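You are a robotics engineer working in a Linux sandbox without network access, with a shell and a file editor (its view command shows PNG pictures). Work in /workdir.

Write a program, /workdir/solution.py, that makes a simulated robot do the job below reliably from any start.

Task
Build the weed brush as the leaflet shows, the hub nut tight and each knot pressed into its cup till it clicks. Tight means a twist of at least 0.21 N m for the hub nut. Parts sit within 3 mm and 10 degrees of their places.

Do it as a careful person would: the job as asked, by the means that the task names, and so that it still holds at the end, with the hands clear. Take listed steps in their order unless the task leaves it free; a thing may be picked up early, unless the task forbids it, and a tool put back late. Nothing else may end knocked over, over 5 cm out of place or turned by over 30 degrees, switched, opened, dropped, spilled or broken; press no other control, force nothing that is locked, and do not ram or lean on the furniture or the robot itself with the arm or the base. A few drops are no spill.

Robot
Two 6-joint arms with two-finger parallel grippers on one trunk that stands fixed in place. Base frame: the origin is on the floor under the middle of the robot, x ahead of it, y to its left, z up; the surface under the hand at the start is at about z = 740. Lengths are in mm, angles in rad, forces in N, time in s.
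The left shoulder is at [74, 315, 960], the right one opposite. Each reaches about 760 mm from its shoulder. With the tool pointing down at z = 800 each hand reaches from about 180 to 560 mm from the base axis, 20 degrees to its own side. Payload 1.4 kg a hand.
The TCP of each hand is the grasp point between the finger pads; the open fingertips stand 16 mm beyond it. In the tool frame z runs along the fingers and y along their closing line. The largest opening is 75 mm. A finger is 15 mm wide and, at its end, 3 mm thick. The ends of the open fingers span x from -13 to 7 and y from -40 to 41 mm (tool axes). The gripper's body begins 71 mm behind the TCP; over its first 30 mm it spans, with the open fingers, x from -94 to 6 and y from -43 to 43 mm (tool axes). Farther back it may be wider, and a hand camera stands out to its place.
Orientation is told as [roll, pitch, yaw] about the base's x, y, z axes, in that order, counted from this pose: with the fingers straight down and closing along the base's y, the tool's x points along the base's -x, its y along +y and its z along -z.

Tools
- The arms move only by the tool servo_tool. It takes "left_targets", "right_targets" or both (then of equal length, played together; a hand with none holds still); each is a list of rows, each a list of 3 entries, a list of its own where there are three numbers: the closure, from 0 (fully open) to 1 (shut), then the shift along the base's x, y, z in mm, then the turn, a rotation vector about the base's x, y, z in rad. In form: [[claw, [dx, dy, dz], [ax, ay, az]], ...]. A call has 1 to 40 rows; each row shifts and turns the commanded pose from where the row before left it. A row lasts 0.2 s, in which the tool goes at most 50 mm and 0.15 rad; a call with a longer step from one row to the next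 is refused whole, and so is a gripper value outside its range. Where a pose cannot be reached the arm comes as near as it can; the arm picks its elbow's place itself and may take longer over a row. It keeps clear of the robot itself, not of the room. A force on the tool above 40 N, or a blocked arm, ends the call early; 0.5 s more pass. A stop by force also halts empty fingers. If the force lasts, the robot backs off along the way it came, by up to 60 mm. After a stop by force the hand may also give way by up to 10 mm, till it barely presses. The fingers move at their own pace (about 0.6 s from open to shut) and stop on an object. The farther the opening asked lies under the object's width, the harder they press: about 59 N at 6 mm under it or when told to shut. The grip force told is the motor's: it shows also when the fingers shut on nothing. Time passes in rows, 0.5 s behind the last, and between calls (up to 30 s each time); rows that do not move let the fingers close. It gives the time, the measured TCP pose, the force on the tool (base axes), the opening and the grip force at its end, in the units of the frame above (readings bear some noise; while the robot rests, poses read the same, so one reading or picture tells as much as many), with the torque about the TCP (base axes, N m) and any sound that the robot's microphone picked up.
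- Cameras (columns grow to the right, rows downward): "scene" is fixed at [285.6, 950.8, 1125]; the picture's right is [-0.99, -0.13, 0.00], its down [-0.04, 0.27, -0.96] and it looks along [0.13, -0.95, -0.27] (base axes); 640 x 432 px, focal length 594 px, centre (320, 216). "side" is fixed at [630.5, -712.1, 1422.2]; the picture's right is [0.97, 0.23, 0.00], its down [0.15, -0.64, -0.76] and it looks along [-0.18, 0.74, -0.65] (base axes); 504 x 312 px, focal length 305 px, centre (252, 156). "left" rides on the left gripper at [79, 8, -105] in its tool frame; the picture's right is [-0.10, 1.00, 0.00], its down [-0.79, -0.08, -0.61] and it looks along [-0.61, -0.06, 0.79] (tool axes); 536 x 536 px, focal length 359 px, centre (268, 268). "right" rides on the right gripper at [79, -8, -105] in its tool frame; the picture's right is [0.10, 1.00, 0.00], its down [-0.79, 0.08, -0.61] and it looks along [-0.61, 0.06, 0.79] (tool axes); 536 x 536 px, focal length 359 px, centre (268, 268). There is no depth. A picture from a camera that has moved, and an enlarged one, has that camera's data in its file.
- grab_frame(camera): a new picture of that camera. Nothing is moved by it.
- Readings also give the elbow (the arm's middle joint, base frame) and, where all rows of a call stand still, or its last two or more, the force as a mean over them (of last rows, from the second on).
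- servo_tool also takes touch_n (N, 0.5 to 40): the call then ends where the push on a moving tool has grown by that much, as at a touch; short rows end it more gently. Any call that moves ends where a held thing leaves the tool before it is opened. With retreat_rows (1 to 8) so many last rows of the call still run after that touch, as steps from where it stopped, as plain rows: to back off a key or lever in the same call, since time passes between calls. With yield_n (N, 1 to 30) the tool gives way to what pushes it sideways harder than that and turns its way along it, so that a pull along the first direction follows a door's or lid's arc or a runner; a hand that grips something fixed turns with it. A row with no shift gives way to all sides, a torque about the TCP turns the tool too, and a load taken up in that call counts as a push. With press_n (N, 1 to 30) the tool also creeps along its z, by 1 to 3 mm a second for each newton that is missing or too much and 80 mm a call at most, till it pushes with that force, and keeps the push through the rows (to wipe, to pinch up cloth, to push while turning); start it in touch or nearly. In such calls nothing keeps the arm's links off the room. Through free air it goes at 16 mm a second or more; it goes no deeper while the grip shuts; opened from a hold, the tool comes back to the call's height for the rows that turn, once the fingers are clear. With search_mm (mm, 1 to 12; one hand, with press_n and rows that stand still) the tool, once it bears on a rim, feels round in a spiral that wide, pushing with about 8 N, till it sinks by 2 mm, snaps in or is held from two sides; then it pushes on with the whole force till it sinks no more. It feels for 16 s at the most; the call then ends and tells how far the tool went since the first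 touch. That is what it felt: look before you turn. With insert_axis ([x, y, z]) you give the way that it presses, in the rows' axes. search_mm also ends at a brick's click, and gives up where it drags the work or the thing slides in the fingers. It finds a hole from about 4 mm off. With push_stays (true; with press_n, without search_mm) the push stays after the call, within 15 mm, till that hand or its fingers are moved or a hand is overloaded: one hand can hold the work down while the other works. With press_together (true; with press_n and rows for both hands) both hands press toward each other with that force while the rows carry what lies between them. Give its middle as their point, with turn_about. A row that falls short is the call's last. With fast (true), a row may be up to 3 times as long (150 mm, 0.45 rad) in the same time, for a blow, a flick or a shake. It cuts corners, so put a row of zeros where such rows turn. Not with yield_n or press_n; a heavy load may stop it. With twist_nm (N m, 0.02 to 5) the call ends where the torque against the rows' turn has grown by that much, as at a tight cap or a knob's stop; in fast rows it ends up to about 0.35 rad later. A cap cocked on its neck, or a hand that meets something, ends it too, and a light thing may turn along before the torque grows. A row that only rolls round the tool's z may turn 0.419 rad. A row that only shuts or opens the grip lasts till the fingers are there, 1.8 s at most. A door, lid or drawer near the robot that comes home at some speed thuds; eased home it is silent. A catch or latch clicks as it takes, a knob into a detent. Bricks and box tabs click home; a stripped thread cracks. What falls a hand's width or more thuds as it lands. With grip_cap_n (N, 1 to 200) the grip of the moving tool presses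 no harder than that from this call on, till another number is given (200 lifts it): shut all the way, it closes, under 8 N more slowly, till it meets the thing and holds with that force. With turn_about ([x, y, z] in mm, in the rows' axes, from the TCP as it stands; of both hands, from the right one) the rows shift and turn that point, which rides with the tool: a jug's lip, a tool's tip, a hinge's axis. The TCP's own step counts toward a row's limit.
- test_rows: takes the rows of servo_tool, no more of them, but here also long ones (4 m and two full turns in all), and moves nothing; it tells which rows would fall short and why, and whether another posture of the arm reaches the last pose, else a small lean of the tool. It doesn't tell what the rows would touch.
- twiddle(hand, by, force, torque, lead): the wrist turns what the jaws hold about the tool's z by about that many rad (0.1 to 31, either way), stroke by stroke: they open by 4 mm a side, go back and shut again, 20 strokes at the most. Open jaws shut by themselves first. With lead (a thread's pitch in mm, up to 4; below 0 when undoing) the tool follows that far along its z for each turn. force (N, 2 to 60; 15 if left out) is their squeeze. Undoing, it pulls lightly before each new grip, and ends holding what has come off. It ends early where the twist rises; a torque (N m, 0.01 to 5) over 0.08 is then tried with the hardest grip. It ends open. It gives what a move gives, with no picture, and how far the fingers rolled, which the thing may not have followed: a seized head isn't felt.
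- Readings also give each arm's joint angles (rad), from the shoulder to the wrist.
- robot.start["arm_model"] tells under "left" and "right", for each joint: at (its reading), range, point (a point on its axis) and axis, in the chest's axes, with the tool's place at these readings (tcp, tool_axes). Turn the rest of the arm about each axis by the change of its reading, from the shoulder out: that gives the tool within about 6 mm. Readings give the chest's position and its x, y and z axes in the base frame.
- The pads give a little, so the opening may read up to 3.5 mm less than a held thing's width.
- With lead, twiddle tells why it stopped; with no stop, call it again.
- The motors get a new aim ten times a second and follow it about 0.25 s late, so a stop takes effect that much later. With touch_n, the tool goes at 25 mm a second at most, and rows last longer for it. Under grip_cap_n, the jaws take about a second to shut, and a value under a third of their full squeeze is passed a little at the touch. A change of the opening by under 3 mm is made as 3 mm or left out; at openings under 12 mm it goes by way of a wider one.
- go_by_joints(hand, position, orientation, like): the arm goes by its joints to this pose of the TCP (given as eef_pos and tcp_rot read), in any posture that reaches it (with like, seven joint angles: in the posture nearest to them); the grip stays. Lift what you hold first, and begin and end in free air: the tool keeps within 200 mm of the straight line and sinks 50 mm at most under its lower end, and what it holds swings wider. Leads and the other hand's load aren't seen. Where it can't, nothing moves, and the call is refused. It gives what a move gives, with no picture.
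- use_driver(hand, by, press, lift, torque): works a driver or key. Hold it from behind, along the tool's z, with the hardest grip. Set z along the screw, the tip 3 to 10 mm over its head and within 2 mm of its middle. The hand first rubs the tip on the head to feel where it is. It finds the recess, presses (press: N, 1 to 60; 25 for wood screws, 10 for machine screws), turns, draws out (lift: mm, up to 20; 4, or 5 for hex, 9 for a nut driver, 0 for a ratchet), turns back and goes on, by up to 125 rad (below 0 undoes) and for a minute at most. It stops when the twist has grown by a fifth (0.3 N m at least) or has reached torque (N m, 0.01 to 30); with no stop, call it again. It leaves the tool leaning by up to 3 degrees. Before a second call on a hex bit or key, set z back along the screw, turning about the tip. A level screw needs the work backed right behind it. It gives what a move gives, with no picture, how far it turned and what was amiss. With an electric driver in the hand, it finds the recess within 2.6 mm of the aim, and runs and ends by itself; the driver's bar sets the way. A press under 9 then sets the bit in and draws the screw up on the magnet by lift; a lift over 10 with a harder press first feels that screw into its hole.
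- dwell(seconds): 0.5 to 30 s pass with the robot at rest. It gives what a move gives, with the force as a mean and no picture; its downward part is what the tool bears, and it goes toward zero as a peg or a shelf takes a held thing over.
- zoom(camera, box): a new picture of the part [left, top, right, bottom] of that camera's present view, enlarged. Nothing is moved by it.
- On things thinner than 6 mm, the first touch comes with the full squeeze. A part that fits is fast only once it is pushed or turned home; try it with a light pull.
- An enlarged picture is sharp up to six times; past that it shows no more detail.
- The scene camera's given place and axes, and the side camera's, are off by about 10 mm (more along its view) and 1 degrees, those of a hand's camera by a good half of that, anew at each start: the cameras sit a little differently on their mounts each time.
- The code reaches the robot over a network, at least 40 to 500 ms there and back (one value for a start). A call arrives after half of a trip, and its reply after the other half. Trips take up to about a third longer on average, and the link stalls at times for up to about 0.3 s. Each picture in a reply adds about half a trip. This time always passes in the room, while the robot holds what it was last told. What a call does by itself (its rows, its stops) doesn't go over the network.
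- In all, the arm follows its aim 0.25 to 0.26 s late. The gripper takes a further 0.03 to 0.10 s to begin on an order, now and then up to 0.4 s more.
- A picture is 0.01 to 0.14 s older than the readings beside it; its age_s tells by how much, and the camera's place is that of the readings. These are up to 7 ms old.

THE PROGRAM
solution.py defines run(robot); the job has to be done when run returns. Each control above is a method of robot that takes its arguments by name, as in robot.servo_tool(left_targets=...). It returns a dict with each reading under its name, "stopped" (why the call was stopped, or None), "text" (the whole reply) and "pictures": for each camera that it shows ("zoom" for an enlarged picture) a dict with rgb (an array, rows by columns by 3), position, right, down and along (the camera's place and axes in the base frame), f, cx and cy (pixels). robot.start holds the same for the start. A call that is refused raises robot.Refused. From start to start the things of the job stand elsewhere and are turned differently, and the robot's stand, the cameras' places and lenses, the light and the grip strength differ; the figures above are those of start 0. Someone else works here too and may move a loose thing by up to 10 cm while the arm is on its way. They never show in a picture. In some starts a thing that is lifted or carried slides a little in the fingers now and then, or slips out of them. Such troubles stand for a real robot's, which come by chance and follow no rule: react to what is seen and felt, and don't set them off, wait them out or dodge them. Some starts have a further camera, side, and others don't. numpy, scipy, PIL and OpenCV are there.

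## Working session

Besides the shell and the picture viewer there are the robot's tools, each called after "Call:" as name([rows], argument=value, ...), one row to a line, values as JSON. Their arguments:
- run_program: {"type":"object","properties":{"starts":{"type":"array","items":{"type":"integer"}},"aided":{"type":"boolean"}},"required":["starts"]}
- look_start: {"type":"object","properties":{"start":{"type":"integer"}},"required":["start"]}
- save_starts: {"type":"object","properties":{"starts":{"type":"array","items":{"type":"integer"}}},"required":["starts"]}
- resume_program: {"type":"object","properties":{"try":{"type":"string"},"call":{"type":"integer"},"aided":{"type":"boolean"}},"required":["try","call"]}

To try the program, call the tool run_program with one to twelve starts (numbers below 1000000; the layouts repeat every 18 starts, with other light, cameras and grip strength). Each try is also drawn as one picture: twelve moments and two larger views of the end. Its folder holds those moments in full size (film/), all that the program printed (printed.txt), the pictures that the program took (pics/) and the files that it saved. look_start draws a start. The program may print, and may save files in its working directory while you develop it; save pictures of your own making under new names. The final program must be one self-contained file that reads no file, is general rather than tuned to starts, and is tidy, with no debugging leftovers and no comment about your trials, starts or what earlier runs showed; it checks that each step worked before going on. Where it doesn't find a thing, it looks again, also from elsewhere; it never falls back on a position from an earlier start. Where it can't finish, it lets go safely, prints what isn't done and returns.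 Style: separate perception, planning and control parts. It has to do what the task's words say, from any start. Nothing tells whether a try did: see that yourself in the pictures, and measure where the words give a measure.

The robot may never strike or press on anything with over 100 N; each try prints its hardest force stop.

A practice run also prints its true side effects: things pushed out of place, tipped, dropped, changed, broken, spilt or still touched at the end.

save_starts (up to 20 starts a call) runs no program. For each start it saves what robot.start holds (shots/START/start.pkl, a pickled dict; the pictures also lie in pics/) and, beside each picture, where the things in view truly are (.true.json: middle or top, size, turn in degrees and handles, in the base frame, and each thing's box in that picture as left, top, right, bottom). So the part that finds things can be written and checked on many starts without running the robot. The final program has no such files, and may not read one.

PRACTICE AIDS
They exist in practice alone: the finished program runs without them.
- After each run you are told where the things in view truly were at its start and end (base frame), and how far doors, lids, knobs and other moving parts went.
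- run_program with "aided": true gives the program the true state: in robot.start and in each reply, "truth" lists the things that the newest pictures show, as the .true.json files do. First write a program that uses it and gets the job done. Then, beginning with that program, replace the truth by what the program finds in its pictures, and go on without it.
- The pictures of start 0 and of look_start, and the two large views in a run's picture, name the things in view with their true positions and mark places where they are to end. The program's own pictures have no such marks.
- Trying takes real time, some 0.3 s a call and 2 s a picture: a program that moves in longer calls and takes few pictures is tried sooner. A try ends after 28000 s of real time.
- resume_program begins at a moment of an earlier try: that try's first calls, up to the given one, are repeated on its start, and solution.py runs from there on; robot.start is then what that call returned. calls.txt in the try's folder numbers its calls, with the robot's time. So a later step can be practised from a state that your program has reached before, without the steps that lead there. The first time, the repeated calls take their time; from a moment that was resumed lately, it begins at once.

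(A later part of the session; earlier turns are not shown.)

```bash
cd /workdir && cat src/10_base.py src/15_bench.py
```

```text
"""Builds the weed brush: drive hub, hub nut, then six white, six brown and six black knots.

The file has five parts: geometry, perception, planning, control and the job itself.
Lengths are in mm and angles in rad. Poses are 4 x 4 matrices in the base frame.
"""
import functools
import itertools
from dataclasses import dataclass, replace

import cv2
import numpy as np
from scipy import ndimage
from scipy.optimize import least_squares, minimize
from scipy.spatial.transform import Rotation

# ======================================================================================
# Geometry: the parts' dimensions, poses and the arms' kinematics
# ======================================================================================

DEG = np.pi / 180
UP = np.array([0.0, 0.0, 1.0])
HANDS = ("left", "right")
SIDE = {"left": 1.0, "right": -1.0}

BOARD_Z = 749.0
BOARD_THICKNESS = 9.0
CUP_TOP = 22.0           # over the board
CUP_HEIGHT = 13.0
CUP_RADIUS = 12.6
DISC_RADIUS = 118.0
SPINDLE_TOP = 40.0       # over the board
_angles = np.r_[np.arange(6) * 60 + 30, np.arange(12) * 30] * DEG
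_radii = np.r_[[56.0] * 6, [101.0] * 12]
CUPS = np.c_[_radii * np.cos(_angles), _radii * np.sin(_angles), np.zeros(18)]
CUP_COLOURS = ["white"] * 6 + ["brown", "black"] * 6

# The board's frame has its origin over the spindle, level with the cups' rims; x points to the leaflet.
RACK_THICKNESS = 12.0
RACKS = np.array([[-35.4, side * 251.0, RACK_THICKNESS - CUP_TOP] for side in (1, -1)])
RACK_HALF = np.array([78.0, 75.0])
HOLES = np.array([rack + [x, y, 0] for rack in RACKS for x in (-60, 0, 60) for y in (-56, 0, 56)])
MARKS = np.r_[CUPS, HOLES]
BOARD_LOW, BOARD_HIGH = np.array([-177.0, -425.0]), np.array([128.0, 425.0])

PEG = np.array([88.0, 88.0])

# Outlines of the parts, which are all round: (height over the foot, radius).
OUTLINES = {"knot": np.array([[0, 7], [24, 7], [61, 12.5]]),
            "hub": np.array([[0, 22], [15, 22.0]]),
            "nut": np.array([[0, 15], [21, 15.0]])}
COLOURS = ("white", "brown", "black")

FULL_OPENING = 75.0
FINGER_TIP = 16.0        # beyond the TCP


def unit(v):
    v = np.asarray(v, float)
    return v / np.maximum(np.linalg.norm(v, axis=-1, keepdims=True), 1e-9)


def turn(vector):
    """Rotation matrix of a rotation vector."""
    return Rotation.from_rotvec(vector).as_matrix()


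def turn_vector(matrix):
    return Rotation.from_matrix(matrix).as_rotvec()


def about(axis, angle):
    """Rotation matrices about the x, y or z axis (0, 1, 2) for an array of angles."""
    angle = np.asarray(angle, float)
    i, j = (axis + 1) % 3, (axis + 2) % 3
    matrix = np.zeros(angle.shape + (3, 3))
    matrix[..., axis, axis] = 1
    matrix[..., i, i] = matrix[..., j, j] = np.cos(angle)
    matrix[..., j, i] = np.sin(angle)
    matrix[..., i, j] = -np.sin(angle)
    return matrix


def pose(rotation, position):
    rotation, position = np.asarray(rotation, float), np.asarray(position, float)
    shape = np.broadcast_shapes(rotation.shape[:-2], position.shape[:-1])
    matrix = np.zeros(shape + (4, 4))
    matrix[..., :3, :3], matrix[..., :3, 3], matrix[..., 3, 3] = rotation, position, 1
    return matrix


def inverse(matrix):
    return np.linalg.inv(matrix)


def carry(matrix, points):
    """Points given in a frame, expressed in that frame's parent."""
    return np.asarray(points, float) @ matrix[:3, :3].T + matrix[:3, 3]


def shifted(matrix, shift):
    matrix = matrix.copy()
    matrix[..., :3, 3] += shift
    return matrix


def nudged(matrix, step, pivot):
    """A pose turned by step[:3] about a pivot and shifted by step[3:]."""
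    rotation = turn(step[:3])
    return pose(rotation, pivot - rotation @ pivot + step[3:]) @ matrix


def across(axis):
    """Two unit vectors square to an axis and to each other."""
    first = unit(np.cross(axis, UP if abs(axis[2]) < 0.9 else [1.0, 0.0, 0.0]))
    return first, np.cross(axis, first)


def wrap(angle, period=2 * np.pi):
    return (angle + period / 2) % period - period / 2


def leaning(heading, lean=0.0, roll=0.0, tip=0.0):
    """Tool orientation: fingers down, leant toward a heading, tipped sideways and rolled."""
    return about(2, heading) @ about(1, np.pi - np.asarray(lean)) @ about(0, tip) @ about(2, roll)


class Linkage:
    """Closed-form kinematics of an arm.

    The angles are: heading, shoulder, elbow, wrist pitch, wrist tip and roll.
    """

    def __init__(self, model, chest):
        point = np.array(model["point"]) + chest
        axis, at = np.array(model["axis"]), model["at"]
        self.base = np.array([point[0, 0], point[0, 1], point[1, 2]])
        self.shoulder = np.linalg.norm((point[1] - point[0])[:2])
        self.upper = np.linalg.norm(point[3] - point[1])
        forearm = point[4] - point[3]
        self.fore = np.linalg.norm(forearm)
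        self.bend = at[1] + at[3] - np.arccos(forearm[2] / self.fore)
        to_axis = point[5] - point[4]
        link = to_axis - unit(axis[5]) * (to_axis @ unit(axis[5]))
        self.wrist = np.linalg.norm(link)
        self.hand = np.array(model["tool_axes"]) @ (model["tcp"] + chest - point[4] - link)
        ranges = np.array(model["range"])[[0, 1, 3, 4, 5, 6]]
        ranges[0] = np.sort(ranges[0] * axis[0, 2])
        ranges[2, 0] = self.bend
        ranges[4] -= ranges[4].mean()
        self.low, self.high = ranges.T

    def _plane(self, q):
        """Elbow, wrist and flange as (out, up) in the arm's plane."""
        slopes = [q[..., 1], q[..., 1] + q[..., 2] - self.bend, q[..., 1:4].sum(-1)]
        steps = [length * np.stack([np.sin(slope), np.cos(slope)], -1)
                 for length, slope in zip((self.upper, self.fore, self.wrist), slopes)]
        return np.cumsum(steps, axis=0) + [self.shoulder, 0]

    def joints_at(self, q):
        """Places of the elbow, the wrist and the flange."""
        plane = self._plane(q)
        out = plane[..., 0]
        return self.base + np.stack([out * np.cos(q[..., 0]), out * np.sin(q[..., 0]), plane[..., 1]], -1)

    def forward(self, q):
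        rotation = about(2, q[..., 0]) @ about(1, q[..., 1:4].sum(-1)) @ about(0, q[..., 4]) @ about(2, q[..., 5])
        return pose(rotation, self.joints_at(q)[2] + rotation @ self.hand)

    def solve(self, tool):
        """Angles for tool poses; a pose out of reach gets an elbow angle under its range."""
        rotation = tool[..., :3, :3]
        flange = tool[..., :3, 3] - rotation @ self.hand - self.base
        heading = np.arctan2(flange[..., 1], flange[..., 0])
        local = about(2, -heading) @ rotation
        slope = np.arctan2(local[..., 0, 2], local[..., 2, 2]) % (2 * np.pi)
        out = np.hypot(flange[..., 0], flange[..., 1]) - self.shoulder - self.wrist * np.sin(slope)
        up = flange[..., 2] - self.wrist * np.cos(slope)
        cosine = (out ** 2 + up ** 2 - self.upper ** 2 - self.fore ** 2) / (2 * self.upper * self.fore)
        knee = np.arccos(np.clip(cosine, -1, 1))
        shoulder = np.arctan2(out, up) - np.arctan2(self.fore * np.sin(knee), self.upper + self.fore * np.cos(knee))
        elbow = knee + self.bend
        return np.stack([heading, shoulder, elbow - np.maximum(cosine - 1, 0), slope - shoulder - elbow,
                         -np.arcsin(np.clip(local[..., 1, 2], -1, 1)),
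                         np.arctan2(local[..., 1, 0], local[..., 1, 1])], -1)

    def slack(self, q):
        """Distance of the tightest joint from its end; a nearly straight elbow counts as an end."""
        spare = np.array([0, 0, 0.3, 0, 0.3, 0])
        return np.minimum(q - self.low - spare, self.high - q - spare).min(-1)

    def loads(self, q):
        """Gravity's lever on each joint, in arm lengths, about its usual value."""
        elbow, wrist, flange = self._plane(q)[..., 0]
        slope = q[..., 1:4].sum(-1)
        mass = about(1, slope) @ about(0, q[..., 4]) @ about(2, q[..., 5]) @ (self.hand * [1, 1, 0.5])
        hand = flange + mass[..., 0]
        zero = np.zeros_like(hand)
        return np.stack([zero, (elbow + wrist + hand) / 1000 - 1, (wrist + hand - 2 * elbow) / 500 - 1,
                         (hand - wrist) / 150, -np.cos(slope) * mass[..., 1] / 80, zero], -1)


class ArmModel:
    """An arm's true pose from its readings: the trunk's tilt, joint offsets, sag and the camera's mount."""

    def __init__(self, hand, start):
        self.hand = hand
        self.linkage = Linkage(start["arm_model"][hand], np.array(start["chest position"]))
        self.told_mount = inverse(told_tool(start, hand)) @ told_camera(start["pictures"][hand])
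        self.mount = self.told_mount.copy()
        self.stand = np.eye(4)
        self.offset, self.sag, self.shift = np.zeros(6), np.zeros(6), np.zeros(3)

    def true_tool(self, told):
        linkage = self.linkage
        drift = 100 * (linkage.solve(shifted(linkage.forward(told), self.shift / 100)) - told)
        return self.stand @ linkage.forward(told + drift + self.offset + self.sag * linkage.loads(told))

    def rough_angles(self, tool):
        true = self.linkage.solve(shifted(inverse(self.stand) @ tool, -self.shift)) - self.offset
        return true - self.sag * self.linkage.loads(true)

    def angles_for(self, tool):
        """The readings at which the tool truly has this pose."""
        aim = tool
        for _ in range(3):
            miss = (tool - self.true_tool(self.rough_angles(aim)))[..., :3, 3]
            aim = shifted(aim, np.clip(miss, -3, 3))
        return self.rough_angles(aim)

    def slack(self, tool):
        return self.linkage.slack(self.rough_angles(tool))

    def heading_to(self, point):
        return np.arctan2(point[1] - self.linkage.base[1], point[0] - self.linkage.base[0])


def told_tool(reply, hand):
    rotation = Rotation.from_euler("xyz", reply[hand + "_tcp_rot"]).as_matrix()
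    return pose(rotation @ np.diag([-1.0, 1.0, -1.0]), reply[hand + "_eef_pos"])


def told_camera(picture):
    u, _, v = np.linalg.svd(np.array([picture["right"], picture["down"], picture["along"]]).T)
    return pose(u @ v, picture["position"])


def poses_between(first, second, count):
    """Poses along the straight line and the shortest turn from one pose to another."""
    share = np.linspace(0, 1, count)[:, None]
    rotation = turn(share * turn_vector(second[:3, :3] @ first[:3, :3].T)) @ first[:3, :3]
    return pose(rotation, first[:3, 3] + share * (second[:3, 3] - first[:3, 3]))



# ---- the parts and the bench as solids -----------------------------------------------

def corner_distance(*gaps):
    """Signed distance to a solid, from the signed gaps to its faces along square directions."""
    return np.sqrt(sum(np.maximum(gap, 0) ** 2 for gap in gaps)) + np.minimum(functools.reduce(np.maximum, gaps), 0)


def round_distance(shape, foot, axis, points):
    """Signed distance of points from a round part."""
    heights, radii = OUTLINES[shape].T
    offset = points - foot
    height = offset @ axis
    radius = np.sqrt(np.maximum((offset ** 2).sum(-1) - height ** 2, 0))
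    return corner_distance(radius - np.interp(height, heights, radii), abs(height - heights[-1] / 2) - heights[-1] / 2)


@dataclass(eq=False)
class Part:
    """A part where it was last seen. Its axis runs from its foot (a knot's ferrule) to its head."""
    shape: str
    foot: np.ndarray
    axis: np.ndarray
    colour: str = ""
    corner: np.ndarray = None    # the hub: direction of a corner of its hexagon
    fitted: bool = False
    failures: int = 0

    @property
    def name(self):
        return f"{self.colour} {self.shape}".strip()

    @property
    def length(self):
        return OUTLINES[self.shape][-1, 0]

    @property
    def middle(self):
        return self.at(self.length / 2)

    def at(self, height):
        return self.foot + np.multiply.outer(height, self.axis)

    def distance(self, points):
        return round_distance(self.shape, self.foot, self.axis, points)

    def surface(self, step=8.0, around=10):
        """Points on the part's side."""
        heights = np.linspace(0, self.length, int(np.ceil(self.length / step)) + 1)
        angles = np.arange(around) * 2 * np.pi / around
        ring = np.c_[np.cos(angles), np.sin(angles)] @ np.array(across(self.axis))
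        radii = np.interp(heights, *OUTLINES[self.shape].T)
        return (self.at(heights)[:, None] + radii[:, None, None] * ring).reshape(-1, 3)

    def moved(self, motion):
        """A copy that a rigid motion has carried along."""
        corner = None if self.corner is None else motion[:3, :3] @ self.corner
        return replace(self, foot=carry(motion, self.foot), axis=motion[:3, :3] @ self.axis, corner=corner)

    def take_pose(self, other):
        self.foot, self.axis, self.corner = other.foot, other.axis, other.corner


class Bench:
    """The board and the disc as they stand, and the parts that are not in a hand."""

    def __init__(self, board):
        self.board, self.disc = board, board.copy()
        self.parts = []

    @property
    def marks(self):
        return np.r_[carry(self.disc, CUPS), carry(self.board, HOLES)]

    def on_board(self, points):
        """Points in the board's axes: x, y and the height over the board."""
        local = carry(inverse(self.board), points)
        return local[..., 0], local[..., 1], local[..., 2] + CUP_TOP

    def ground(self, points):
        """Signed distance from the table and the board."""
        x, y, z = self.on_board(points)
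        middle, half = (BOARD_HIGH + BOARD_LOW) / 2, (BOARD_HIGH - BOARD_LOW) / 2
        return np.minimum(z + BOARD_THICKNESS, corner_distance(abs(x - middle[0]) - half[0], abs(y) - half[1], z))

    def fixture(self, points):
        """Signed distance from the racks, the pegs and the disc with its cups and spindle."""
        x, y, z = self.on_board(points)
        rack = corner_distance(abs(x - RACKS[0, 0]) - RACK_HALF[0], abs(abs(y) - RACKS[0, 1]) - RACK_HALF[1],
                               z - RACK_THICKNESS)
        peg = corner_distance(np.hypot(abs(x) - PEG[0], abs(y) - PEG[1]) - 4, z - 11)
        local = carry(inverse(self.disc), points)
        radius, angle = np.hypot(local[..., 0], local[..., 1]), np.arctan2(local[..., 1], local[..., 0])
        inner = radius < 78.5
        ring = np.where(inner, 56.0, 101.0)
        apart = np.where(inner, wrap(angle - np.pi / 6, np.pi / 3), wrap(angle, np.pi / 6))
        to_cup = np.sqrt(np.maximum(radius ** 2 + ring ** 2 - 2 * radius * ring * np.cos(apart), 0))
        return functools.reduce(np.minimum, [
            rack, peg, corner_distance(radius - DISC_RADIUS, z - CUP_TOP + CUP_HEIGHT),
            corner_distance(to_cup - CUP_RADIUS, z - CUP_TOP), corner_distance(radius - 9, z - SPINDLE_TOP)])

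    def surroundings(self, points):
        """Distance from the leaflet, from whatever lies beyond the board's ends, and from the robot's trunk."""
        x, y, z = self.on_board(points)
        leaflet = corner_distance((145 + 0.45 * z - x) / 1.1, abs(y) - 260, z - 260)
        beyond = corner_distance(455 + 0.15 * z - abs(y), z - 130)
        trunk = corner_distance(points[..., 0] - 155, abs(points[..., 1]) - 430, abs(points[..., 2] - 830) - 35)
        return functools.reduce(np.minimum, [leaflet, beyond, trunk])

    def support(self, points):
        """Signed distance from all that a part can rest on."""
        return np.minimum(self.ground(points), self.fixture(points))

    def others(self, points, but=(), reach=25.0):
        """Signed distance from the parts, up to a reach."""
        flat = points.reshape(-1, 3)
        distance = np.full(len(flat), reach)
        low, high = flat.min(0), flat.max(0)
        for part in self.parts:
            middle, radius = part.middle, part.length / 2 + 22 + reach
            if part not in but and (middle + radius > low).all() and (middle - radius < high).all():
                near = np.flatnonzero(((flat - middle) ** 2).sum(1) < radius ** 2)
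                distance[near] = np.minimum(distance[near], part.distance(flat[near]))
        return distance.reshape(points.shape[:-1])
```

```bash
cd /workdir && cat src/20_view.py
```

```text
# ======================================================================================
# Perception: pictures, calibration on the fingers and the disc, and the parts
# ======================================================================================

class View:
    """A hand camera's picture, placed in the base frame through the arm's model."""

    def __init__(self, picture, model, opening):
        self.rgb = picture["rgb"]
        self.focal = picture["f"]
        self.centre = np.array([picture["cx"], picture["cy"]]) - 0.5
        self.size = np.array(self.rgb.shape[1::-1])
        self.model, self.opening = model, opening
        self.angles = model.linkage.solve(told_camera(picture) @ inverse(model.told_mount))
        self.place()

    def place(self, camera=None):
        self.camera = self.model.true_tool(self.angles) @ self.model.mount if camera is None else camera
        self.tool = self.camera @ inverse(self.model.mount)
        self.eye = self.camera[:3, 3]

    def project(self, points, camera=None):
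        camera = self.camera if camera is None else camera
        local = (np.asarray(points, float) - camera[:3, 3]) @ camera[:3, :3]
        return local[..., :2] / np.maximum(local[..., 2:], 1.0) * self.focal + self.centre

    def rays(self, pixels):
        flat = (np.asarray(pixels, float) - self.centre) / self.focal
        return unit(np.concatenate([flat, np.ones(flat.shape[:-1] + (1,))], -1) @ self.camera[:3, :3].T)

    def scale_at(self, point):
        """Pixels per mm at a point."""
        return self.focal / max((point - self.eye) @ self.camera[:3, 2], 1.0)

    def inside(self, pixels, border=1):
        return ((pixels > border) & (pixels < self.size - 1 - border)).all(-1)

    def logs(self, blur=0.0):
        """Logarithms of the colours, in which light and shade are mere offsets."""
        image = np.log(self.rgb.astype(np.float32) + 15)
        return cv2.GaussianBlur(image, (0, 0), blur) if blur else image

    def cover(self, bodies):
        """Mask of the pixels that convex bodies, each given by its corners, cover."""
        mask = np.zeros(self.rgb.shape[:2], np.uint8)
        for corners in bodies:
            if ((corners - self.eye) @ self.camera[:3, 2]).min() > 5:
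                outline = cv2.convexHull(np.clip(self.project(corners), -3e4, 3e4).astype(np.int32))
                cv2.fillConvexPoly(mask, outline, 1)
        return mask

    def own_hand(self, margin=1.0):
        """Mask of the pixels that this camera's own gripper covers."""
        bodies = [np.array([[x, y, z] for x in (-60, 8) for y in (-70, 70) for z in (-63, -85)], float)]
        for sign, piece in itertools.product((1, -1), FINGER_PIECES):
            grown = piece + margin * np.sign(piece - piece.mean(0))
            bodies.append((grown + [0, self.opening / 2, 0]) * [1, sign, 1])
        return self.cover([carry(self.tool, body) for body in bodies])


def sample(image, pixels):
    """An image's values at sub-pixel places of any array shape."""
    flat = np.asarray(pixels, np.float32).reshape(-1, 2)
    count = len(flat)
    flat = np.resize(flat, (-(-count // 1024), 1024, 2)) if count > 1024 else flat[None]
    values = cv2.remap(image, flat[..., 0], flat[..., 1], cv2.INTER_LINEAR, borderMode=cv2.BORDER_REPLICATE)
    return values.reshape((-1,) + image.shape[2:])[:count].reshape(np.shape(pixels)[:-1] + image.shape[2:])


def level_grid(centre, half, step):
    """Points of a level square: rows go along y, columns along x."""
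    ticks = np.arange(-half, half + step / 2, step)
    x, y = np.meshgrid(ticks, ticks)
    return np.stack([x, y, 0 * x], -1) + centre


def peaks(score, spacing, floor):
    """(row, column) of the local maxima over a floor, the best first."""
    found = np.argwhere((score == ndimage.maximum_filter(score, spacing)) & (score > floor))
    return found[np.argsort(-score[tuple(found.T)])]


def parabola_peak(values, index):
    """Sub-sample place of the maximum at an inner index of a 1-D array."""
    before, at, after = values[index - 1:index + 2]
    return index + 0.5 * (before - after) / min(before - 2 * at + after, -1e-9)


# ---- the camera's mount, from the fingers' outline -----------------------------------

# A finger in the tool frame, with y counted from its pad.
FINGER_PIECES = [
    np.array([[6, 0, 16], [6, 3, 16], [-5, 0, 16], [-5, 3, 16],
              [6, 1, -14], [6, 8.5, -14], [-28, 0.5, -14], [-28, 8, -14]], float),
    np.array([[6, 1, -14], [6, 8.5, -14], [-28, 0.5, -14], [-28, 8, -14],
              [6, 3, -48], [6, 23, -48], [-56, 1, -48], [-56, 16, -48]], float),
    np.array([[6, 3, -48], [6, 23, -48], [-56, 1, -48], [-56, 16, -48],
              [6, 3, -70], [6, 24, -70], [-94, 1, -70], [-94, 24, -70]], float)]
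FINGER_OUTLINE = np.array([[6, 21, -45.4], [6, 7.9, -13.9], [5.8, 2.6, 14.6], [5.2, 0.3, 15.9],
                           [-4.7, 0, 15.1], [-42, 1.2, -31]])
FINGER_SAMPLES = (14, 12, 4, 6, 14)
GRIP_POINT = np.array([5.5, 0.0, 15.5])


def finger_outline(opening):
    """Points on the fingers' outline as the camera sees it, and the outline's direction there."""
    points, directions = [], []
    for sign in (1, -1):
        corners = (FINGER_OUTLINE + [0, opening / 2, 0]) * [1, sign, 1]
        for first, second, count in zip(corners, corners[1:], FINGER_SAMPLES):
            points += list(first + np.linspace(0.12, 0.88, count)[:, None] * (second - first))
            directions += [unit(second - first)] * count
    return np.array(points), np.array(directions)


def normals_at(view, points, directions, camera=None):
    """Pixels of points on curves, and the curves' normals in the picture."""
    pixels = view.project(points, camera)
    along = unit(view.project(points + 0.1 * directions, camera) - pixels)
    return pixels, np.stack([along[..., 1], -along[..., 0]], -1)


def steady_edges(views):
    """Strength of the edges that stay put in pictures from several places."""
    strengths = []
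    for view in views:
        image = view.logs(0.8)
        strengths.append(np.sqrt((cv2.Sobel(image, -1, 1, 0) ** 2 + cv2.Sobel(image, -1, 0, 1) ** 2).sum(2)))
    return np.median(strengths, axis=0)


def fit_mount(views):
    """The camera's pose on the gripper, from pictures that show the open fingers."""
    view, told = views[0], views[0].model.told_mount
    edges = steady_edges(views)
    points, directions = finger_outline(view.opening)
    soft = cv2.GaussianBlur(np.minimum(edges, 0.8), (0, 0), 1.5) - cv2.GaussianBlur(np.minimum(edges, 0.8), (0, 0), 6)
    sideways = np.arange(-13, 13.1, 0.5)
    shifts = np.array(list(itertools.product(sideways, sideways, np.arange(-26, 27, 2.0)))) @ told[:3, :3].T
    few = points[::2]
    scores = np.concatenate([sample(soft, view.project(few - part[:, None], told)).mean(1)
                             for part in np.array_split(shifts, 20)])
    step = np.r_[np.zeros(3), shifts[scores.argmax()]]
    for reach in (4, 3, 2, 2):
        pixels, normals = normals_at(view, points, directions, nudged(told, step, GRIP_POINT))
        ticks = np.linspace(-reach, reach, 8 * reach + 1)
        profile = sample(edges, pixels[:, None] + ticks[:, None] * normals[:, None])
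        weights = (profile / profile.max(1, keepdims=True)) ** 6
        seen = pixels + normals * (weights @ ticks / weights.sum(1))[:, None]

        def misfit(x):
            apart = ((view.project(points, nudged(told, x, GRIP_POINT)) - seen) * normals).sum(1)
            return np.r_[apart * view.inside(seen), x[:3] / (0.6 * DEG)]

        step = least_squares(misfit, step, loss="soft_l1", f_scale=0.5, x_scale=[0.01] * 3 + [1] * 3).x
    return nudged(told, step, GRIP_POINT)


# ---- the disc ------------------------------------------------------------------------

# Bands (inner radius, outer radius, weight) of the filters for a cup's rim and a rack's hole.
CUP_BANDS = [(9.0, 12.0, 1.0), (4.8, 7.2, -0.6), (13.3, 15.3, -0.4)]
HOLE_BANDS = [(8.3, 11.5, 1.0), (4.0, 7.0, -1.0)]


def ring_response(image, visible, step, bands=CUP_BANDS):
    """A ring filter over the visible pixels of a level picture, and how much of the ring is visible."""
    radius = np.linalg.norm(level_grid(np.zeros(3), 16, step), axis=-1)
    response, share = 0, 1
    for low, high, weight in bands:
        mask = ((radius > low) & (radius < high)).astype(np.float32)
        count = cv2.filter2D(visible, -1, mask, borderType=cv2.BORDER_CONSTANT)
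        response = response + weight * cv2.filter2D(image * visible, -1, mask) / np.maximum(count, 1)
        share = np.minimum(share, count / mask.sum())
    return response, share


def clean_hole(image, visible, step):
    """Level picture of how well an evenly dark spot of a hole's size stands in evenly light wood."""
    mean = [ring_response(image, visible, step, [(low, high, 1.0)])[0] for low, high, _ in HOLE_BANDS]
    square = ring_response(image ** 2, visible, step, [HOLE_BANDS[0]])[0]
    return mean[0] - mean[1] - 3 * np.sqrt(np.maximum(square - mean[0] ** 2, 0))


def is_orange(logs):
    return (logs[..., 0] - logs[..., 1] > 0.25) & (logs[..., 0] - logs[..., 2] > 0.4)


def fit_camera(view, points, pixels, sway=(5 * DEG, 50.0)):
    """The camera pose that brings points onto pixels, held near the present one by (rad, mm)."""
    pivot = view.tool[:3, 3]
    noise = 0.25 * np.array([view.scale_at(point) for point in points])[:, None]

    def misfit(x):
        apart = (view.project(points, nudged(view.camera, x, pivot)) - pixels) / noise
        apart = apart / (1 + (apart ** 2).sum(1, keepdims=True) / 4) ** 0.35
        return np.r_[apart.ravel(), x[:3] / sway[0], x[3:] / sway[1]]

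    step = least_squares(misfit, np.zeros(6), x_scale=[0.005] * 3 + [1] * 3).x
    return nudged(view.camera, step, pivot)


def match_cup_pattern(spots):
    """Pairs spots (complex numbers) with the cups; gives (cups, spots), or None."""
    cups = CUPS[:, 0] + 1j * CUPS[:, 1]
    best, guess = 0, None
    for i, j in itertools.permutations(range(len(spots)), 2):
        if not 38 < abs(spots[j] - spots[i]) < 78:
            continue
        for a, b in ((0, 1), (6, 7), (7, 8)):
            factor = (spots[j] - spots[i]) / (cups[b] - cups[a])
            middle = spots[i] - factor * cups[a]
            placed = middle + abs(factor) * np.exp(1j * wrap(np.angle(factor), np.pi / 3)) * cups
            score = np.exp(-(abs(placed[:, None] - spots).min(1) / 9) ** 2).sum()
            if score > best:
                best, guess = score, placed
    if guess is None:
        return None
    for tolerance in (12, 10, 8, 4):
        apart = abs(guess[:, None] - spots)
        paired = np.flatnonzero(apart.min(1) < tolerance)
        if len(paired) < 7:
            return None
        partners = apart.argmin(1)[paired]
        warp = cv2.findHomography(CUPS[paired, :2], np.c_[spots.real, spots.imag][partners], cv2.RANSAC, 4)[0]
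        if warp is None:
            return None
        guess = cv2.perspectiveTransform(CUPS[None, :, :2], warp)[0] @ [1, 1j]
    return (paired, partners) if len(paired) >= 10 else None


def find_disc(view, middle, half=260):
    """The disc's pose (at the cups' rims) as it appears near a place, and a camera pose to go with it."""
    grid = level_grid([middle[0], middle[1], BOARD_Z + CUP_TOP], half, 1.0)
    pixels = view.project(grid)
    image = sample(view.logs(), pixels)
    visible = (view.inside(pixels) & (sample(view.own_hand(3), pixels) == 0)).astype(np.float32)
    response, share = ring_response(image[..., 1], visible, 1.0)
    orange = cv2.blur(is_orange(image).astype(np.float32), (25, 25))
    found = peaks(response * (share > 0.9) * (orange > 0.25), 25, 0.08)[:28]
    places = grid[tuple(found.T)]
    match = match_cup_pattern(places[:, 0] + 1j * places[:, 1]) if len(found) >= 10 else None
    if match is None:
        return None
    cups, seen = CUPS[match[0]], places[match[1]]
    model, actual = cups[:, :2] @ [1, 1j], seen[:, :2] @ [1, 1j]
    heading = np.angle(np.vdot(model - model.mean(), actual - actual.mean()))
    disc = pose(about(2, heading), seen.mean(0) - about(2, heading) @ cups.mean(0))
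    return disc, fit_camera(view, carry(disc, cups), view.project(seen))


def hole_maps(view, board, reach):
    """For each rack hole, how well one shows at each shift within reach of its expected place."""
    green, hidden = view.logs(0.5)[..., 1], view.own_hand(2)
    maps = []
    for hole in carry(board, HOLES):
        spots = view.project(level_grid(hole, reach + 16, 1.0))
        visible = (view.inside(spots) & (sample(hidden, spots) == 0)).astype(np.float32)
        seen = cv2.erode(visible, np.ones((23, 23))) * (unit(view.eye - hole)[2] > 0.3)
        maps.append((np.clip(clean_hole(sample(green, spots), visible, 1.0), 0, 0.5) * seen)[16:-16, 16:-16])
    return np.array(maps)


def face_board(views, disc):
    """The board's pose: the disc's, turned by the sixth of a turn that puts the racks in their places."""
    boards = [disc @ pose(about(2, sixth * np.pi / 3), np.zeros(3)) for sixth in range(6)]
    return max(boards, key=lambda board: sum(hole_maps(view, board, 3).max((1, 2)).sum() for view in views))


def align_with_racks(view, board, reach=26):
    """Shifts a view's camera so that the racks' holes come roughly into their places."""
    total = cv2.GaussianBlur(cv2.dilate(hole_maps(view, board, reach).transpose(1, 2, 0), np.ones((3, 3))).sum(2), (0, 0), 1.5)
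    row, column = np.unravel_index(total.argmax(), total.shape)
    if total.max() > 0.5:
        view.place(shifted(view.camera, [reach - column, reach - row, 0]))


def sight_marks(view, places, hidden, reach, marks):
    """Indices and pixels of the cups and holes that show within reach of their expected places."""
    step = 0.4
    green = view.logs(0.5)[..., 1]
    span = int(reach / step)
    indices, pixels = [], []
    for index in marks:
        centre = places[index]
        if unit(view.eye - centre)[2] < 0.3 or not view.inside(view.project(centre), -10):
            continue
        grid = level_grid(centre, 16 + span * step, step)
        spots = view.project(grid)
        visible = (view.inside(spots) & (sample(hidden, spots) == 0)).astype(np.float32)
        if visible.mean() < 0.4:
            continue
        is_cup, image = index < len(CUPS), sample(green, spots)
        response, share = ring_response(image, visible, step, CUP_BANDS if is_cup else HOLE_BANDS)
        middle = len(grid) // 2
        window = np.s_[middle - span:middle + span + 1, middle - span:middle + span + 1]
        response = response[window]
        row, column = np.unravel_index(response.argmax(), response.shape)
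        if not (0 < min(row, column) and max(row, column) < 2 * span):
            continue
        clear = response.max() if is_cup else clean_hole(image, visible, step)[window][row, column]
        if clear > 0.1 and share[window][row, column] > (0.7 if is_cup else 0.95):
            shift = np.array([parabola_peak(response[row], column), parabola_peak(response[:, column], row), span])
            indices.append(index)
            pixels.append(view.project(centre + (shift - span) * step))
    return np.array(indices, int), np.array(pixels).reshape(-1, 2)


@dataclass
class Sighting:
    """Marks seen in one view, with the weights that allow for the arm model's own scatter."""
    view: View
    marks: np.ndarray
    pixels: np.ndarray
    weights: np.ndarray


def sight_board(view, board, reach=3.0, marks=range(len(MARKS)), least=4):
    """Sets a view's camera pose right by the board's marks; gives the Sighting, or None."""
    hidden, places = view.own_hand(2), carry(board, MARKS)
    for search in (reach, 2.5):
        found, pixels = sight_marks(view, places, hidden, search, marks)
        if len(found) < least:
            return None
        points = places[found]
        view.place(fit_camera(view, points, pixels, sway=(2 * DEG, 20.0)))
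    scales = np.array([view.scale_at(point) for point in points])
    good = np.linalg.norm(view.project(points) - pixels, axis=1) < 0.5 + 0.6 * scales
    if good.sum() < max(least, 0.6 * len(found)):
        return None
    points, base = points[good], view.project(points[good])
    scatter = np.diag([0.15 * DEG] * 3 + [0.5] * 3)
    effects = np.array([(view.project(points, nudged(view.camera, step, view.tool[:3, 3])) - base).ravel()
                        for step in scatter])
    covariance = effects.T @ effects + np.diag(np.repeat(0.2 + 0.15 * scales[good], 2) ** 2)
    return Sighting(view, found[good], pixels[good], np.linalg.inv(np.linalg.cholesky(covariance)))


def calibrate(models, finger_mounts, sightings, board):
    """Fits both arms' models and the board's pose to all sightings; gives the board's pose."""
    spread = np.r_[np.array([1.0, 1.5, 1.0, 3.0, 2.5, 2.5]) * DEG, np.array([0.01, 0.5, 0.5, 1.0, 0.7, 0.01]) * DEG,
                   [0.3 * DEG] * 3, [0.3] * 3, [2.0] * 3, [0.4 * DEG, 1.5 * DEG]]
    home = np.array([0, 20, 90, 70, 0, 0]) * DEG
    board_spread = np.array([100.0, 100.0, 10 * DEG])
    middle, heading = np.r_[board[:2, 3], BOARD_Z + CUP_TOP], np.arctan2(board[1, 0], board[0, 0])

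    def adopt(x):
        for hand, values in zip(HANDS, x[3:].reshape(2, -1) * spread):
            model = models[hand]
            model.offset, model.sag = values[:6], values[6:12]
            model.mount = nudged(finger_mounts[hand], values[12:18], GRIP_POINT)
            model.stand = nudged(np.eye(4), np.r_[values[21:], np.zeros(4)], model.linkage.base)
            astray = model.stand @ model.linkage.forward(home + model.offset) - model.linkage.forward(home)
            model.shift = values[18:21] - astray[:3, 3]
        change = x[:3] * board_spread
        return pose(about(2, heading + change[2]), middle + [change[0], change[1], 0])

    def misfit(x):
        marks = carry(adopt(x), MARKS)
        parts = [x]
        for hand, model in models.items():
            own = [sighting for sighting in sightings if sighting.view.model.hand == hand]
            cameras = model.true_tool(np.array([sighting.view.angles for sighting in own])) @ model.mount
            for sighting, camera in zip(own, cameras):
                apart = sighting.weights @ (sighting.view.project(marks[sighting.marks], camera) - sighting.pixels).ravel()
                parts.append(apart / (1 + apart @ apart / (4 * len(apart))) ** 0.3)
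        return np.concatenate(parts)

    return adopt(least_squares(misfit, np.zeros(3 + 2 * len(spread)), max_nfev=25).x)
```

```bash
cd /workdir && cat src/30_parts.py src/40_plan.py
```

```text
# ---- the parts: what a picture shows, and how well a part's pose explains it ----------

EDGE, STREAK, GRAIN, STEEL, BRASS = range(5)


class Cues:
    """What each pixel of a view tells: sharp edges, the bristles' grain and streaks, and the metals' colours."""

    def __init__(self, view, near, hidden=None):
        self.view, self.scale = view, view.scale_at(near)
        self.visible = ((view.own_hand(1.5) if hidden is None else hidden) == 0).astype(np.float32)
        logs = view.logs(max(0.22 * self.scale, 0.55))
        red, green, blue = np.moveaxis(logs, -1, 0)
        light = logs.mean(-1)
        relief = self.shaped(light, cv2.MORPH_CLOSE, 3.2) - self.shaped(light, cv2.MORPH_OPEN, 3.2)
        noise = min(np.percentile(relief[self.visible > 0], 30), 0.03)
        relief = self.shaped(self.shaped(relief, cv2.MORPH_CLOSE, 1.5), cv2.MORPH_OPEN, 3.5)
        grain = np.clip((relief - 2 * noise) / (0.09 + 2 * noise), 0, 1)
        tones = np.stack([light, 2 * (blue - red), 2 * (green - (red + blue) / 2)], -1)
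        dx, dy = (cv2.Sobel(tones, -1, *order) * (self.scale / 8) for order in ((1, 0), (0, 1)))
        power, cosine, sine = dx ** 2 + dy ** 2 + 1e-9, dx ** 2 - dy ** 2, 2 * dx * dy
        sharp = self.shaped(np.sqrt(power.sum(-1)), cv2.MORPH_TOPHAT, 3.0)
        edge = sharp / (sharp + 0.08 + 3 * noise) * (1 - self.shaped(grain, cv2.MORPH_ERODE, 3.0)) / power.sum(-1)
        streak = grain / (power[..., 0] + 0.001)
        steel = np.tanh((blue - red - cv2.GaussianBlur(blue - red, (0, 0), 9 * self.scale)) / 0.2)
        brass = np.clip((green - blue - 0.6 * (red - green) - 0.3) / 0.3, -1, 1)
        self.layers = np.stack([cosine.sum(-1) * edge, sine.sum(-1) * edge, cosine[..., 0] * streak,
                                sine[..., 0] * streak, grain, steel, brass], -1)
        self.blurred = {}

    def shaped(self, image, operation, size):
        """A morphological operation with a disc so many mm wide."""
        disc = cv2.getStructuringElement(cv2.MORPH_ELLIPSE, (int(size * self.scale) | 1,) * 2)
        return cv2.morphologyEx(image, operation, disc)

    def at(self, pixels, blur):
        """The layers at pixels, blurred by so many mm, and whether the pixels show the scene."""
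        if blur not in self.blurred:
            layers = cv2.GaussianBlur(self.layers, (0, 0), blur * self.scale)
            self.blurred[blur] = (layers[..., :4].copy(), np.dstack([layers[..., 4:], self.visible]))
        oriented, plain = (sample(image, pixels) for image in self.blurred[blur])
        return oriented, plain[..., :3], plain[..., 3] * self.view.inside(pixels)


class Probes:
    """Points on and round a part where a picture must show a certain cue.

    They are given in axes that turn with the viewer: across the part, toward the viewer and along the part.
    """

    def __init__(self, widest):
        self.widest = widest
        self.rows = []

    def add(self, cue, weight, level, points, tangents, normals, other=None, flat=False):
        """A group of probes that share a weight; they count where the cue passes a level."""
        points = np.reshape(points, (-1, 3))
        for row in zip(points, *(np.broadcast_to(part, points.shape) for part in
                                 (tangents, normals, normals if other is None else other))):
            self.rows.append(np.r_[np.concatenate(row), cue, weight / len(points), level, flat])
        table = np.array(self.rows, np.float32)
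        self.points, self.tangents, self.normals, self.other = np.split(table[:, :12], 4, axis=1)
        self.cue, self.weight, self.level, self.flat = table[:, 12:].T

    def rim(self, weight, height, radius, cap, count=14):
        outward, tangents = ring(np.arange(count) * 360 / count + 5)
        self.add(EDGE, weight, 0.05, radius * outward + height * UP, tangents, outward, cap * UP if cap else None)

    def flanks(self, cue, weight, level, heights, radii):
        points = [[sign * radius, 0, height] for sign in (1, -1) for height, radius in np.broadcast(heights, radii)]
        self.add(cue, weight, level, points, UP, np.zeros(3))

    def face(self, cue, weight, level, height, radii, cap):
        points = np.concatenate([radius * ring(np.arange(0, 360, 45) + 7 * radius)[0] for radius in radii])
        self.add(cue, weight, level, points + height * UP, [1, 0, 0], cap * UP, flat=True)

    def seen(self, cosine):
        """Each probe's weight for viewers at angles to the part's axis, given by their cosines."""
        sine = np.sqrt(np.maximum(1 - cosine ** 2, 1e-6))
        toward = np.stack([0 * sine, sine, cosine], -1)
        facing = np.maximum(toward @ self.normals.T, toward @ self.other.T)
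        length = np.sqrt(np.maximum(1 - (toward @ self.tangents.T) ** 2, 0))
        share = np.where(self.flat > 0, np.maximum(facing, 0), length * np.clip(1 + 8 * facing, 0, 1))
        height, radius = self.widest
        travel = (height - self.points[:, 2]) * (sine / np.maximum(cosine, 0.01))[:, None]
        behind = np.hypot(self.points[:, 0], self.points[:, 1] + travel) - radius
        return self.weight * share * np.where(self.points[:, 2] < height - 1, np.clip(1 + behind / 2, 0, 1), 1)


def ring(degrees):
    """Outward and tangential directions round the z axis."""
    cosine, sine = np.cos(np.multiply(degrees, DEG)), np.sin(np.multiply(degrees, DEG))
    return np.c_[cosine, sine, 0 * sine], np.c_[-sine, cosine, 0 * sine]


def knot_probes():
    probes = Probes((61, 13))
    outline = ([24, 61], [7, 13])
    grid = np.array(list(itertools.product(np.linspace(26.5, 57.5, 7), np.linspace(25, 155, 6))))
    outward = ring(grid[:, 1])[0]
    points = (np.interp(grid[:, :1], *outline) - 0.5) * outward + grid[:, :1] * UP
    for cue, weight, level in ((STREAK, 3.0, 0.15), (GRAIN, 3.0, 0.45)):
        probes.add(cue, weight, level, points, unit(UP + 0.16 * outward), unit(outward - 0.16 * UP), flat=True)
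    probes.face(GRAIN, 2.5, 0.45, 59.5, (4, 10), 1)
    around = np.linspace(30, 58, 5)
    probes.flanks(GRAIN, -1.5, 0.2, around, np.interp(around, *outline) + 3)
    outward, tangents = ring(np.arange(0, 360, 22.5) + 11)
    probes.add(GRAIN, -3.0, 0.2, 15.5 * outward + 63 * UP, tangents, -np.sign(outward[:, 1:2]) * UP)
    heights = np.linspace(2, 22, 6)
    probes.flanks(EDGE, 3.0, 0.08, heights, 7)
    probes.flanks(STEEL, 1.5, 0.1, heights, 5.8)
    probes.flanks(STEEL, -1.5, -0.1, heights, 8.2)
    probes.rim(2.5, 0.2, 6.8, -1)
    probes.rim(2.5, 24, 7, 0)
    grid = np.array(list(itertools.product(np.linspace(1.5, 22, 5), (70, 110))))
    outward, tangents = ring(grid[:, 1])
    for cue, weight, level in ((GRAIN, -1.5, 0.1), (STEEL, 0.8, 0.15)):
        probes.add(cue, weight, level, 7 * outward + grid[:, :1] * UP, tangents, outward, flat=True)
    return probes


def hub_probes():
    probes = Probes((15, 22))
    probes.rim(6.0, 15, 21.8, 1, 28)
    probes.rim(3.0, 0, 22, -1, 20)
    probes.flanks(EDGE, 1.0, 0.05, (4, 8, 12), 22)
    outward, tangents = ring(np.arange(0, 360, 15) + 4)
    probes.add(EDGE, 4.0, 0.05, 9.6 * outward + 15 * UP, tangents, UP)
    probes.face(GRAIN, -2.0, 0.15, 15, (14, 18.5), 1)
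    probes.face(BRASS, -0.5, -0.8, 15, (16,), 1)
    return probes


def nut_probes():
    probes = Probes((21, 15))
    probes.rim(5.0, 21, 14.8, 1, 24)
    probes.rim(2.0, 0, 15, -1, 20)
    probes.rim(1.0, 9, 15, 0, 16)
    probes.flanks(EDGE, 1.5, 0.05, (11, 15, 19), 15)
    outward, tangents = ring(np.arange(0, 360, 30))
    for height, cap in ((21, 1), (0, -1)):
        probes.add(EDGE, 3.0, 0.05, 4 * outward + height * UP, tangents, cap * UP)
        probes.face(BRASS, 1.0, 0.0, height, (8, 12), cap)
    grid = np.array(list(itertools.product((12, 18), (40, 70, 110, 140))))
    outward, tangents = ring(grid[:, 1])
    probes.add(BRASS, 1.5, 0.0, 15 * outward + grid[:, :1] * UP, tangents, outward, flat=True)
    return probes


PROBES = {"knot": knot_probes(), "hub": hub_probes(), "nut": nut_probes()}


def evidence(shape, feet, axes, cues, blur):
    """For poses of a part: the sum of what speaks for each in some pictures, and the weight of what was seen."""
    probes = PROBES[shape]
    total, seen = np.zeros(len(feet)), np.zeros(len(feet))
    middles = feet + axes * OUTLINES[shape][-1, 0] / 2
    for cue in cues:
        view = cue.view
        rows = np.flatnonzero(view.inside(view.project(middles), -20 * cue.scale))
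        if not len(rows):
            continue
        toward, axis = unit(view.eye - middles[rows]), axes[rows]
        sideways = unit(np.cross(toward, axis))
        frame = (np.stack([sideways, np.cross(axis, sideways), axis], 1) @ view.camera[:3, :3]).astype(np.float32)
        points = probes.points @ frame + ((feet[rows] - view.eye) @ view.camera[:3, :3]).astype(np.float32)[:, None]
        tangents = probes.tangents @ frame
        flat = points[..., :2] / np.maximum(points[..., 2:], 1)
        x, y = np.moveaxis(tangents[..., :2] - flat * tangents[..., 2:], -1, 0)
        oriented, plain, shown = cue.at(flat * view.focal + view.centre.astype(np.float32), blur)
        square = x ** 2 + y ** 2 + 1e-9
        cosine, sine = (y ** 2 - x ** 2) / square, -2 * x * y / square
        values = np.select([probes.cue == EDGE, probes.cue == STREAK, probes.cue == GRAIN, probes.cue == STEEL],
                           [(oriented[..., 0] * cosine + oriented[..., 1] * sine) * (1 + blur),
                            oriented[..., 2] * cosine + oriented[..., 3] * sine, plain[..., 0], plain[..., 1]],
                           plain[..., 2])
        weights = probes.seen((toward * axis).sum(1)) * shown
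        total[rows] += (weights * (values - probes.level)).sum(1)
        seen[rows] += abs(weights).sum(1)
    return total, seen


def end_gaps(bench, shape, feet, axes):
    """How far the lowest point of each end of a part lies over what could carry it."""
    (_, foot_radius), (length, head_radius) = OUTLINES[shape][[0, -1]]
    down = axes * axes[:, 2:] - UP
    down /= np.maximum(np.linalg.norm(down, axis=1, keepdims=True), 0.2)
    return bench.support(np.array([feet + foot_radius * down, feet + length * axes + head_radius * down]))


def in_socket(bench, feet, axes):
    """Whether knots stand in a rack's hole or a cup."""
    apart = np.linalg.norm(feet[:, None, :2] - bench.marks[:, :2], axis=2).min(1)
    return (apart < 5) & (axes[:, 2] > 0.95)


def restless(bench, shape, feet, axes):
    """A penalty for poses in which a part would float or lie inside the bench."""
    gaps = end_gaps(bench, shape, feet, axes)
    sunk = np.minimum(gaps.min(0) + 1, 0)
    lifted = np.maximum(gaps.min(0) - 1, 0)
    if shape == "knot":
        socket = in_socket(bench, feet, axes)
        sunk = np.where(socket, np.minimum(feet[:, 2] - BOARD_Z + 1, 0), sunk)
    return np.minimum(0.03 * sunk ** 2, 3) + 0.8 * (1 - np.exp(-(lifted / 6) ** 2))


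def climb(score, foot, axis, pivot, spread, rounds=7, count=90):
    """The pose of the highest score near a first one, by sampling ever closer; spread is in (mm, rad)."""
    random = np.random.default_rng(0)
    basis = np.array(across(axis))
    mean, root = np.zeros(5), np.diag([spread[0]] * 3 + [spread[1]] * 2)

    def poses(x):
        axes = unit(axis + x[:, 3:] @ basis)
        return foot + pivot * (axis - axes) + x[:, :3], axes

    for _ in range(rounds):
        steps = random.standard_normal((count // 2, 5)) @ root.T
        trials = mean + np.r_[steps, -steps]
        best = trials[np.argsort(-score(*poses(trials)))[:count // 7]]
        root = np.linalg.cholesky(0.75 * (best - mean).T @ (best - mean) / len(best) + 0.15 * root @ root.T)
        mean = best.mean(0)
    return tuple(part[0] for part in poses(mean[None]))


def showing(cues, point, border=-15):
    return [cue for cue in cues if cue.view.inside(cue.view.project(point), border * cue.scale)]


def resting_score(bench, shape, cues, blur):
    def score(feet, axes):
        return evidence(shape, feet, axes, cues, blur)[0] / len(cues) ** 0.5 - restless(bench, shape, feet, axes)
    return score


def quality(part, cues):
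    """How clearly pictures show a part at its pose; what is plainly there gets over 0.2."""
    total, seen = evidence(part.shape, part.foot[None], part.axis[None], cues, 0.5)
    return total[0] / (seen[0] + 4)


def refined(bench, part, cues, coarse=True):
    """A resting part's pose, fitted to pictures from a first guess."""
    cues = showing(cues, part.middle)
    foot, axis = part.foot, part.axis
    for blur, spread in ((1.5, (2.5, 0.12)), (0.5, (0.8, 0.04)))[0 if coarse else 1:]:
        foot, axis = climb(resting_score(bench, part.shape, cues, blur), foot, axis, part.length / 2, spread)
    return replace(part, foot=foot, axis=axis)


def search_grid(bench, step, heights):
    """Points over the board and the table round it: an array of x, y and height."""
    x, y, z = np.meshgrid(np.arange(-235, 146, step), np.arange(-460, 461, step), heights, indexing="ij")
    return carry(bench.board, np.stack([x, y, z - CUP_TOP], -1))


def pooled(grid, cues, layer, blur):
    """A plain layer's mean over the views that show each point."""
    total, count = np.zeros(grid.shape[:-1]), np.zeros(grid.shape[:-1])
    for cue in cues:
        near = cue.view.inside(cue.view.project(grid[:, :, grid.shape[2] // 2]), -40 * cue.scale)
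        if near.any():
            _, plain, shown = cue.at(cue.view.project(grid[near]), blur)
            total[near] += plain[..., layer] * shown
            count[near] += shown
    return total / (count + 0.4)


def knot_guesses(bench, head, cues):
    """The few most likely poses of a knot whose bristles are near a point."""
    random = np.random.default_rng(0)
    heading, slope = random.uniform(0, 2 * np.pi, 900), random.normal(0.09, 0.08, 900)
    slope[:200] = np.arcsin(random.uniform(-0.6, 1, 200))
    slope[:80] = np.pi / 2 - random.uniform(0, 0.05, 80)
    slope[:10] *= -1
    axes = np.c_[np.cos(slope) * np.cos(heading), np.cos(slope) * np.sin(heading), np.sin(slope)]
    feet = head + random.normal(0, 2.5, (900, 3)) - axes * random.uniform(36, 56, (900, 1))
    settled = end_gaps(bench, "knot", feet, axes).min(0)
    feet[80:, 2] -= np.clip(settled[80:], -10, 12)
    scores = resting_score(bench, "knot", cues, 1.5)(feet, axes)
    guesses = []
    for index in np.argsort(-scores)[:60]:
        if scores[index] > max(0.6 * scores.max(), 0) and all(guess.axis @ axes[index] < 0.85 for guess in guesses):
            guesses.append(Part("knot", feet[index], axes[index]))
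    return guesses[:3]


def overlap(first, second):
    """How deep two parts' axes lie in each other."""
    return -min(a.distance(b.at(np.linspace(3, b.length - 3, 12))).min() for a, b in ((first, second), (second, first)))


def find_knots(bench, cues, least=0.12):
    """Knots that some pictures show and that the bench doesn't list yet, the clearest first."""
    grid = search_grid(bench, 4.0, np.arange(0, 77, 4.0))
    bristles = pooled(grid, cues, 0, 4.0) * (bench.surroundings(grid) > 0) * (bench.others(grid) > 2)
    heads = [grid[tuple(index)] for index in peaks(bristles, (5, 5, 7), 0.33)[:90]]
    found = []
    for head in heads:
        if any(score > 0.22 and part.distance(head) < 1 for score, part in found):
            continue
        near = showing(cues, head)
        for guess in knot_guesses(bench, head, near):
            part = refined(bench, guess, near)
            found.append((quality(part, near) - 0.05 * restless(bench, "knot", part.foot[None], part.axis[None])[0], part))
    kept = []
    for score, part in sorted(found, key=lambda entry: -entry[0]):
        if score > least and all(overlap(part, other) < 0 for other in kept + bench.parts):
            part.score = score
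            kept.append(part)
    return kept

# ======================================================================================
# Planning: where to look from, how to grip, and what is in the way
# ======================================================================================

def rest_pose(model):
    """Where a hand waits, clear of the work and of the other hand."""
    heading = SIDE[model.hand] * 25 * DEG
    place = model.linkage.base + [240 * np.cos(heading), 240 * np.sin(heading), 20]
    return pose(leaning(heading), place)


def aimed_pose(model, target, distance, lean=0.0, roll=0.0, tip=0.0, sight=(-0.28, 0.0, 0.96)):
    """A tool pose that has a target at a distance from the camera, along a line of sight (tool axes)."""
    place = target
    for _ in range(6):
        rotation = leaning(model.heading_to(place), lean, roll, tip)
        tool = pose(rotation, target - rotation @ (distance * unit(sight) + model.mount[:3, 3]))
        place = tool[:3, 3] - rotation @ model.linkage.hand
    return tool


def calibration_poses(model, middle):
    """Varied views of the disc, the far ones first."""
    side = SIDE[model.hand]
    wishes = [(400, 12, 0, 0), (340, 15, 50, -12), (310, 20, 95, -20), (320, 25, 40, 15),
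              (300, 32, 0, 0), (300, 25, -45, -12), (320, 20, -95, 15), (250, 15, -15, 0)]
    poses = []
    for distance, lean, roll, tip in wishes:
        for extra in range(0, 30, 3):
            tool = aimed_pose(model, middle, distance, (lean + extra) * DEG, side * roll * DEG, side * tip * DEG)
            tool[2, 3] = max(tool[2, 3], BOARD_Z + 130)
            if model.slack(tool) > 8 * DEG:
                poses.append(tool)
                break
    return poses


def viewing_pose(model, target, distance, roll=0.0, tip=0.0):
    """The steepest view of a target that the arm reaches, or None."""
    for lean in range(-15, 55, 3):
        tool = aimed_pose(model, target, distance, lean * DEG, roll, tip)
        if model.slack(tool) > 6 * DEG:
            return tool
    return None


def survey_spots(hand, board):
    """Overlapping spots on a hand's half of the board, in the order of one sweep."""
    rows = [(-175, (350, 215, 70)), (-50, (100, 240, 380)), (75, (350, 215, 75))]
    return [carry(board, [x, SIDE[hand] * y, -CUP_TOP]) for x, columns in rows for y in columns]
```

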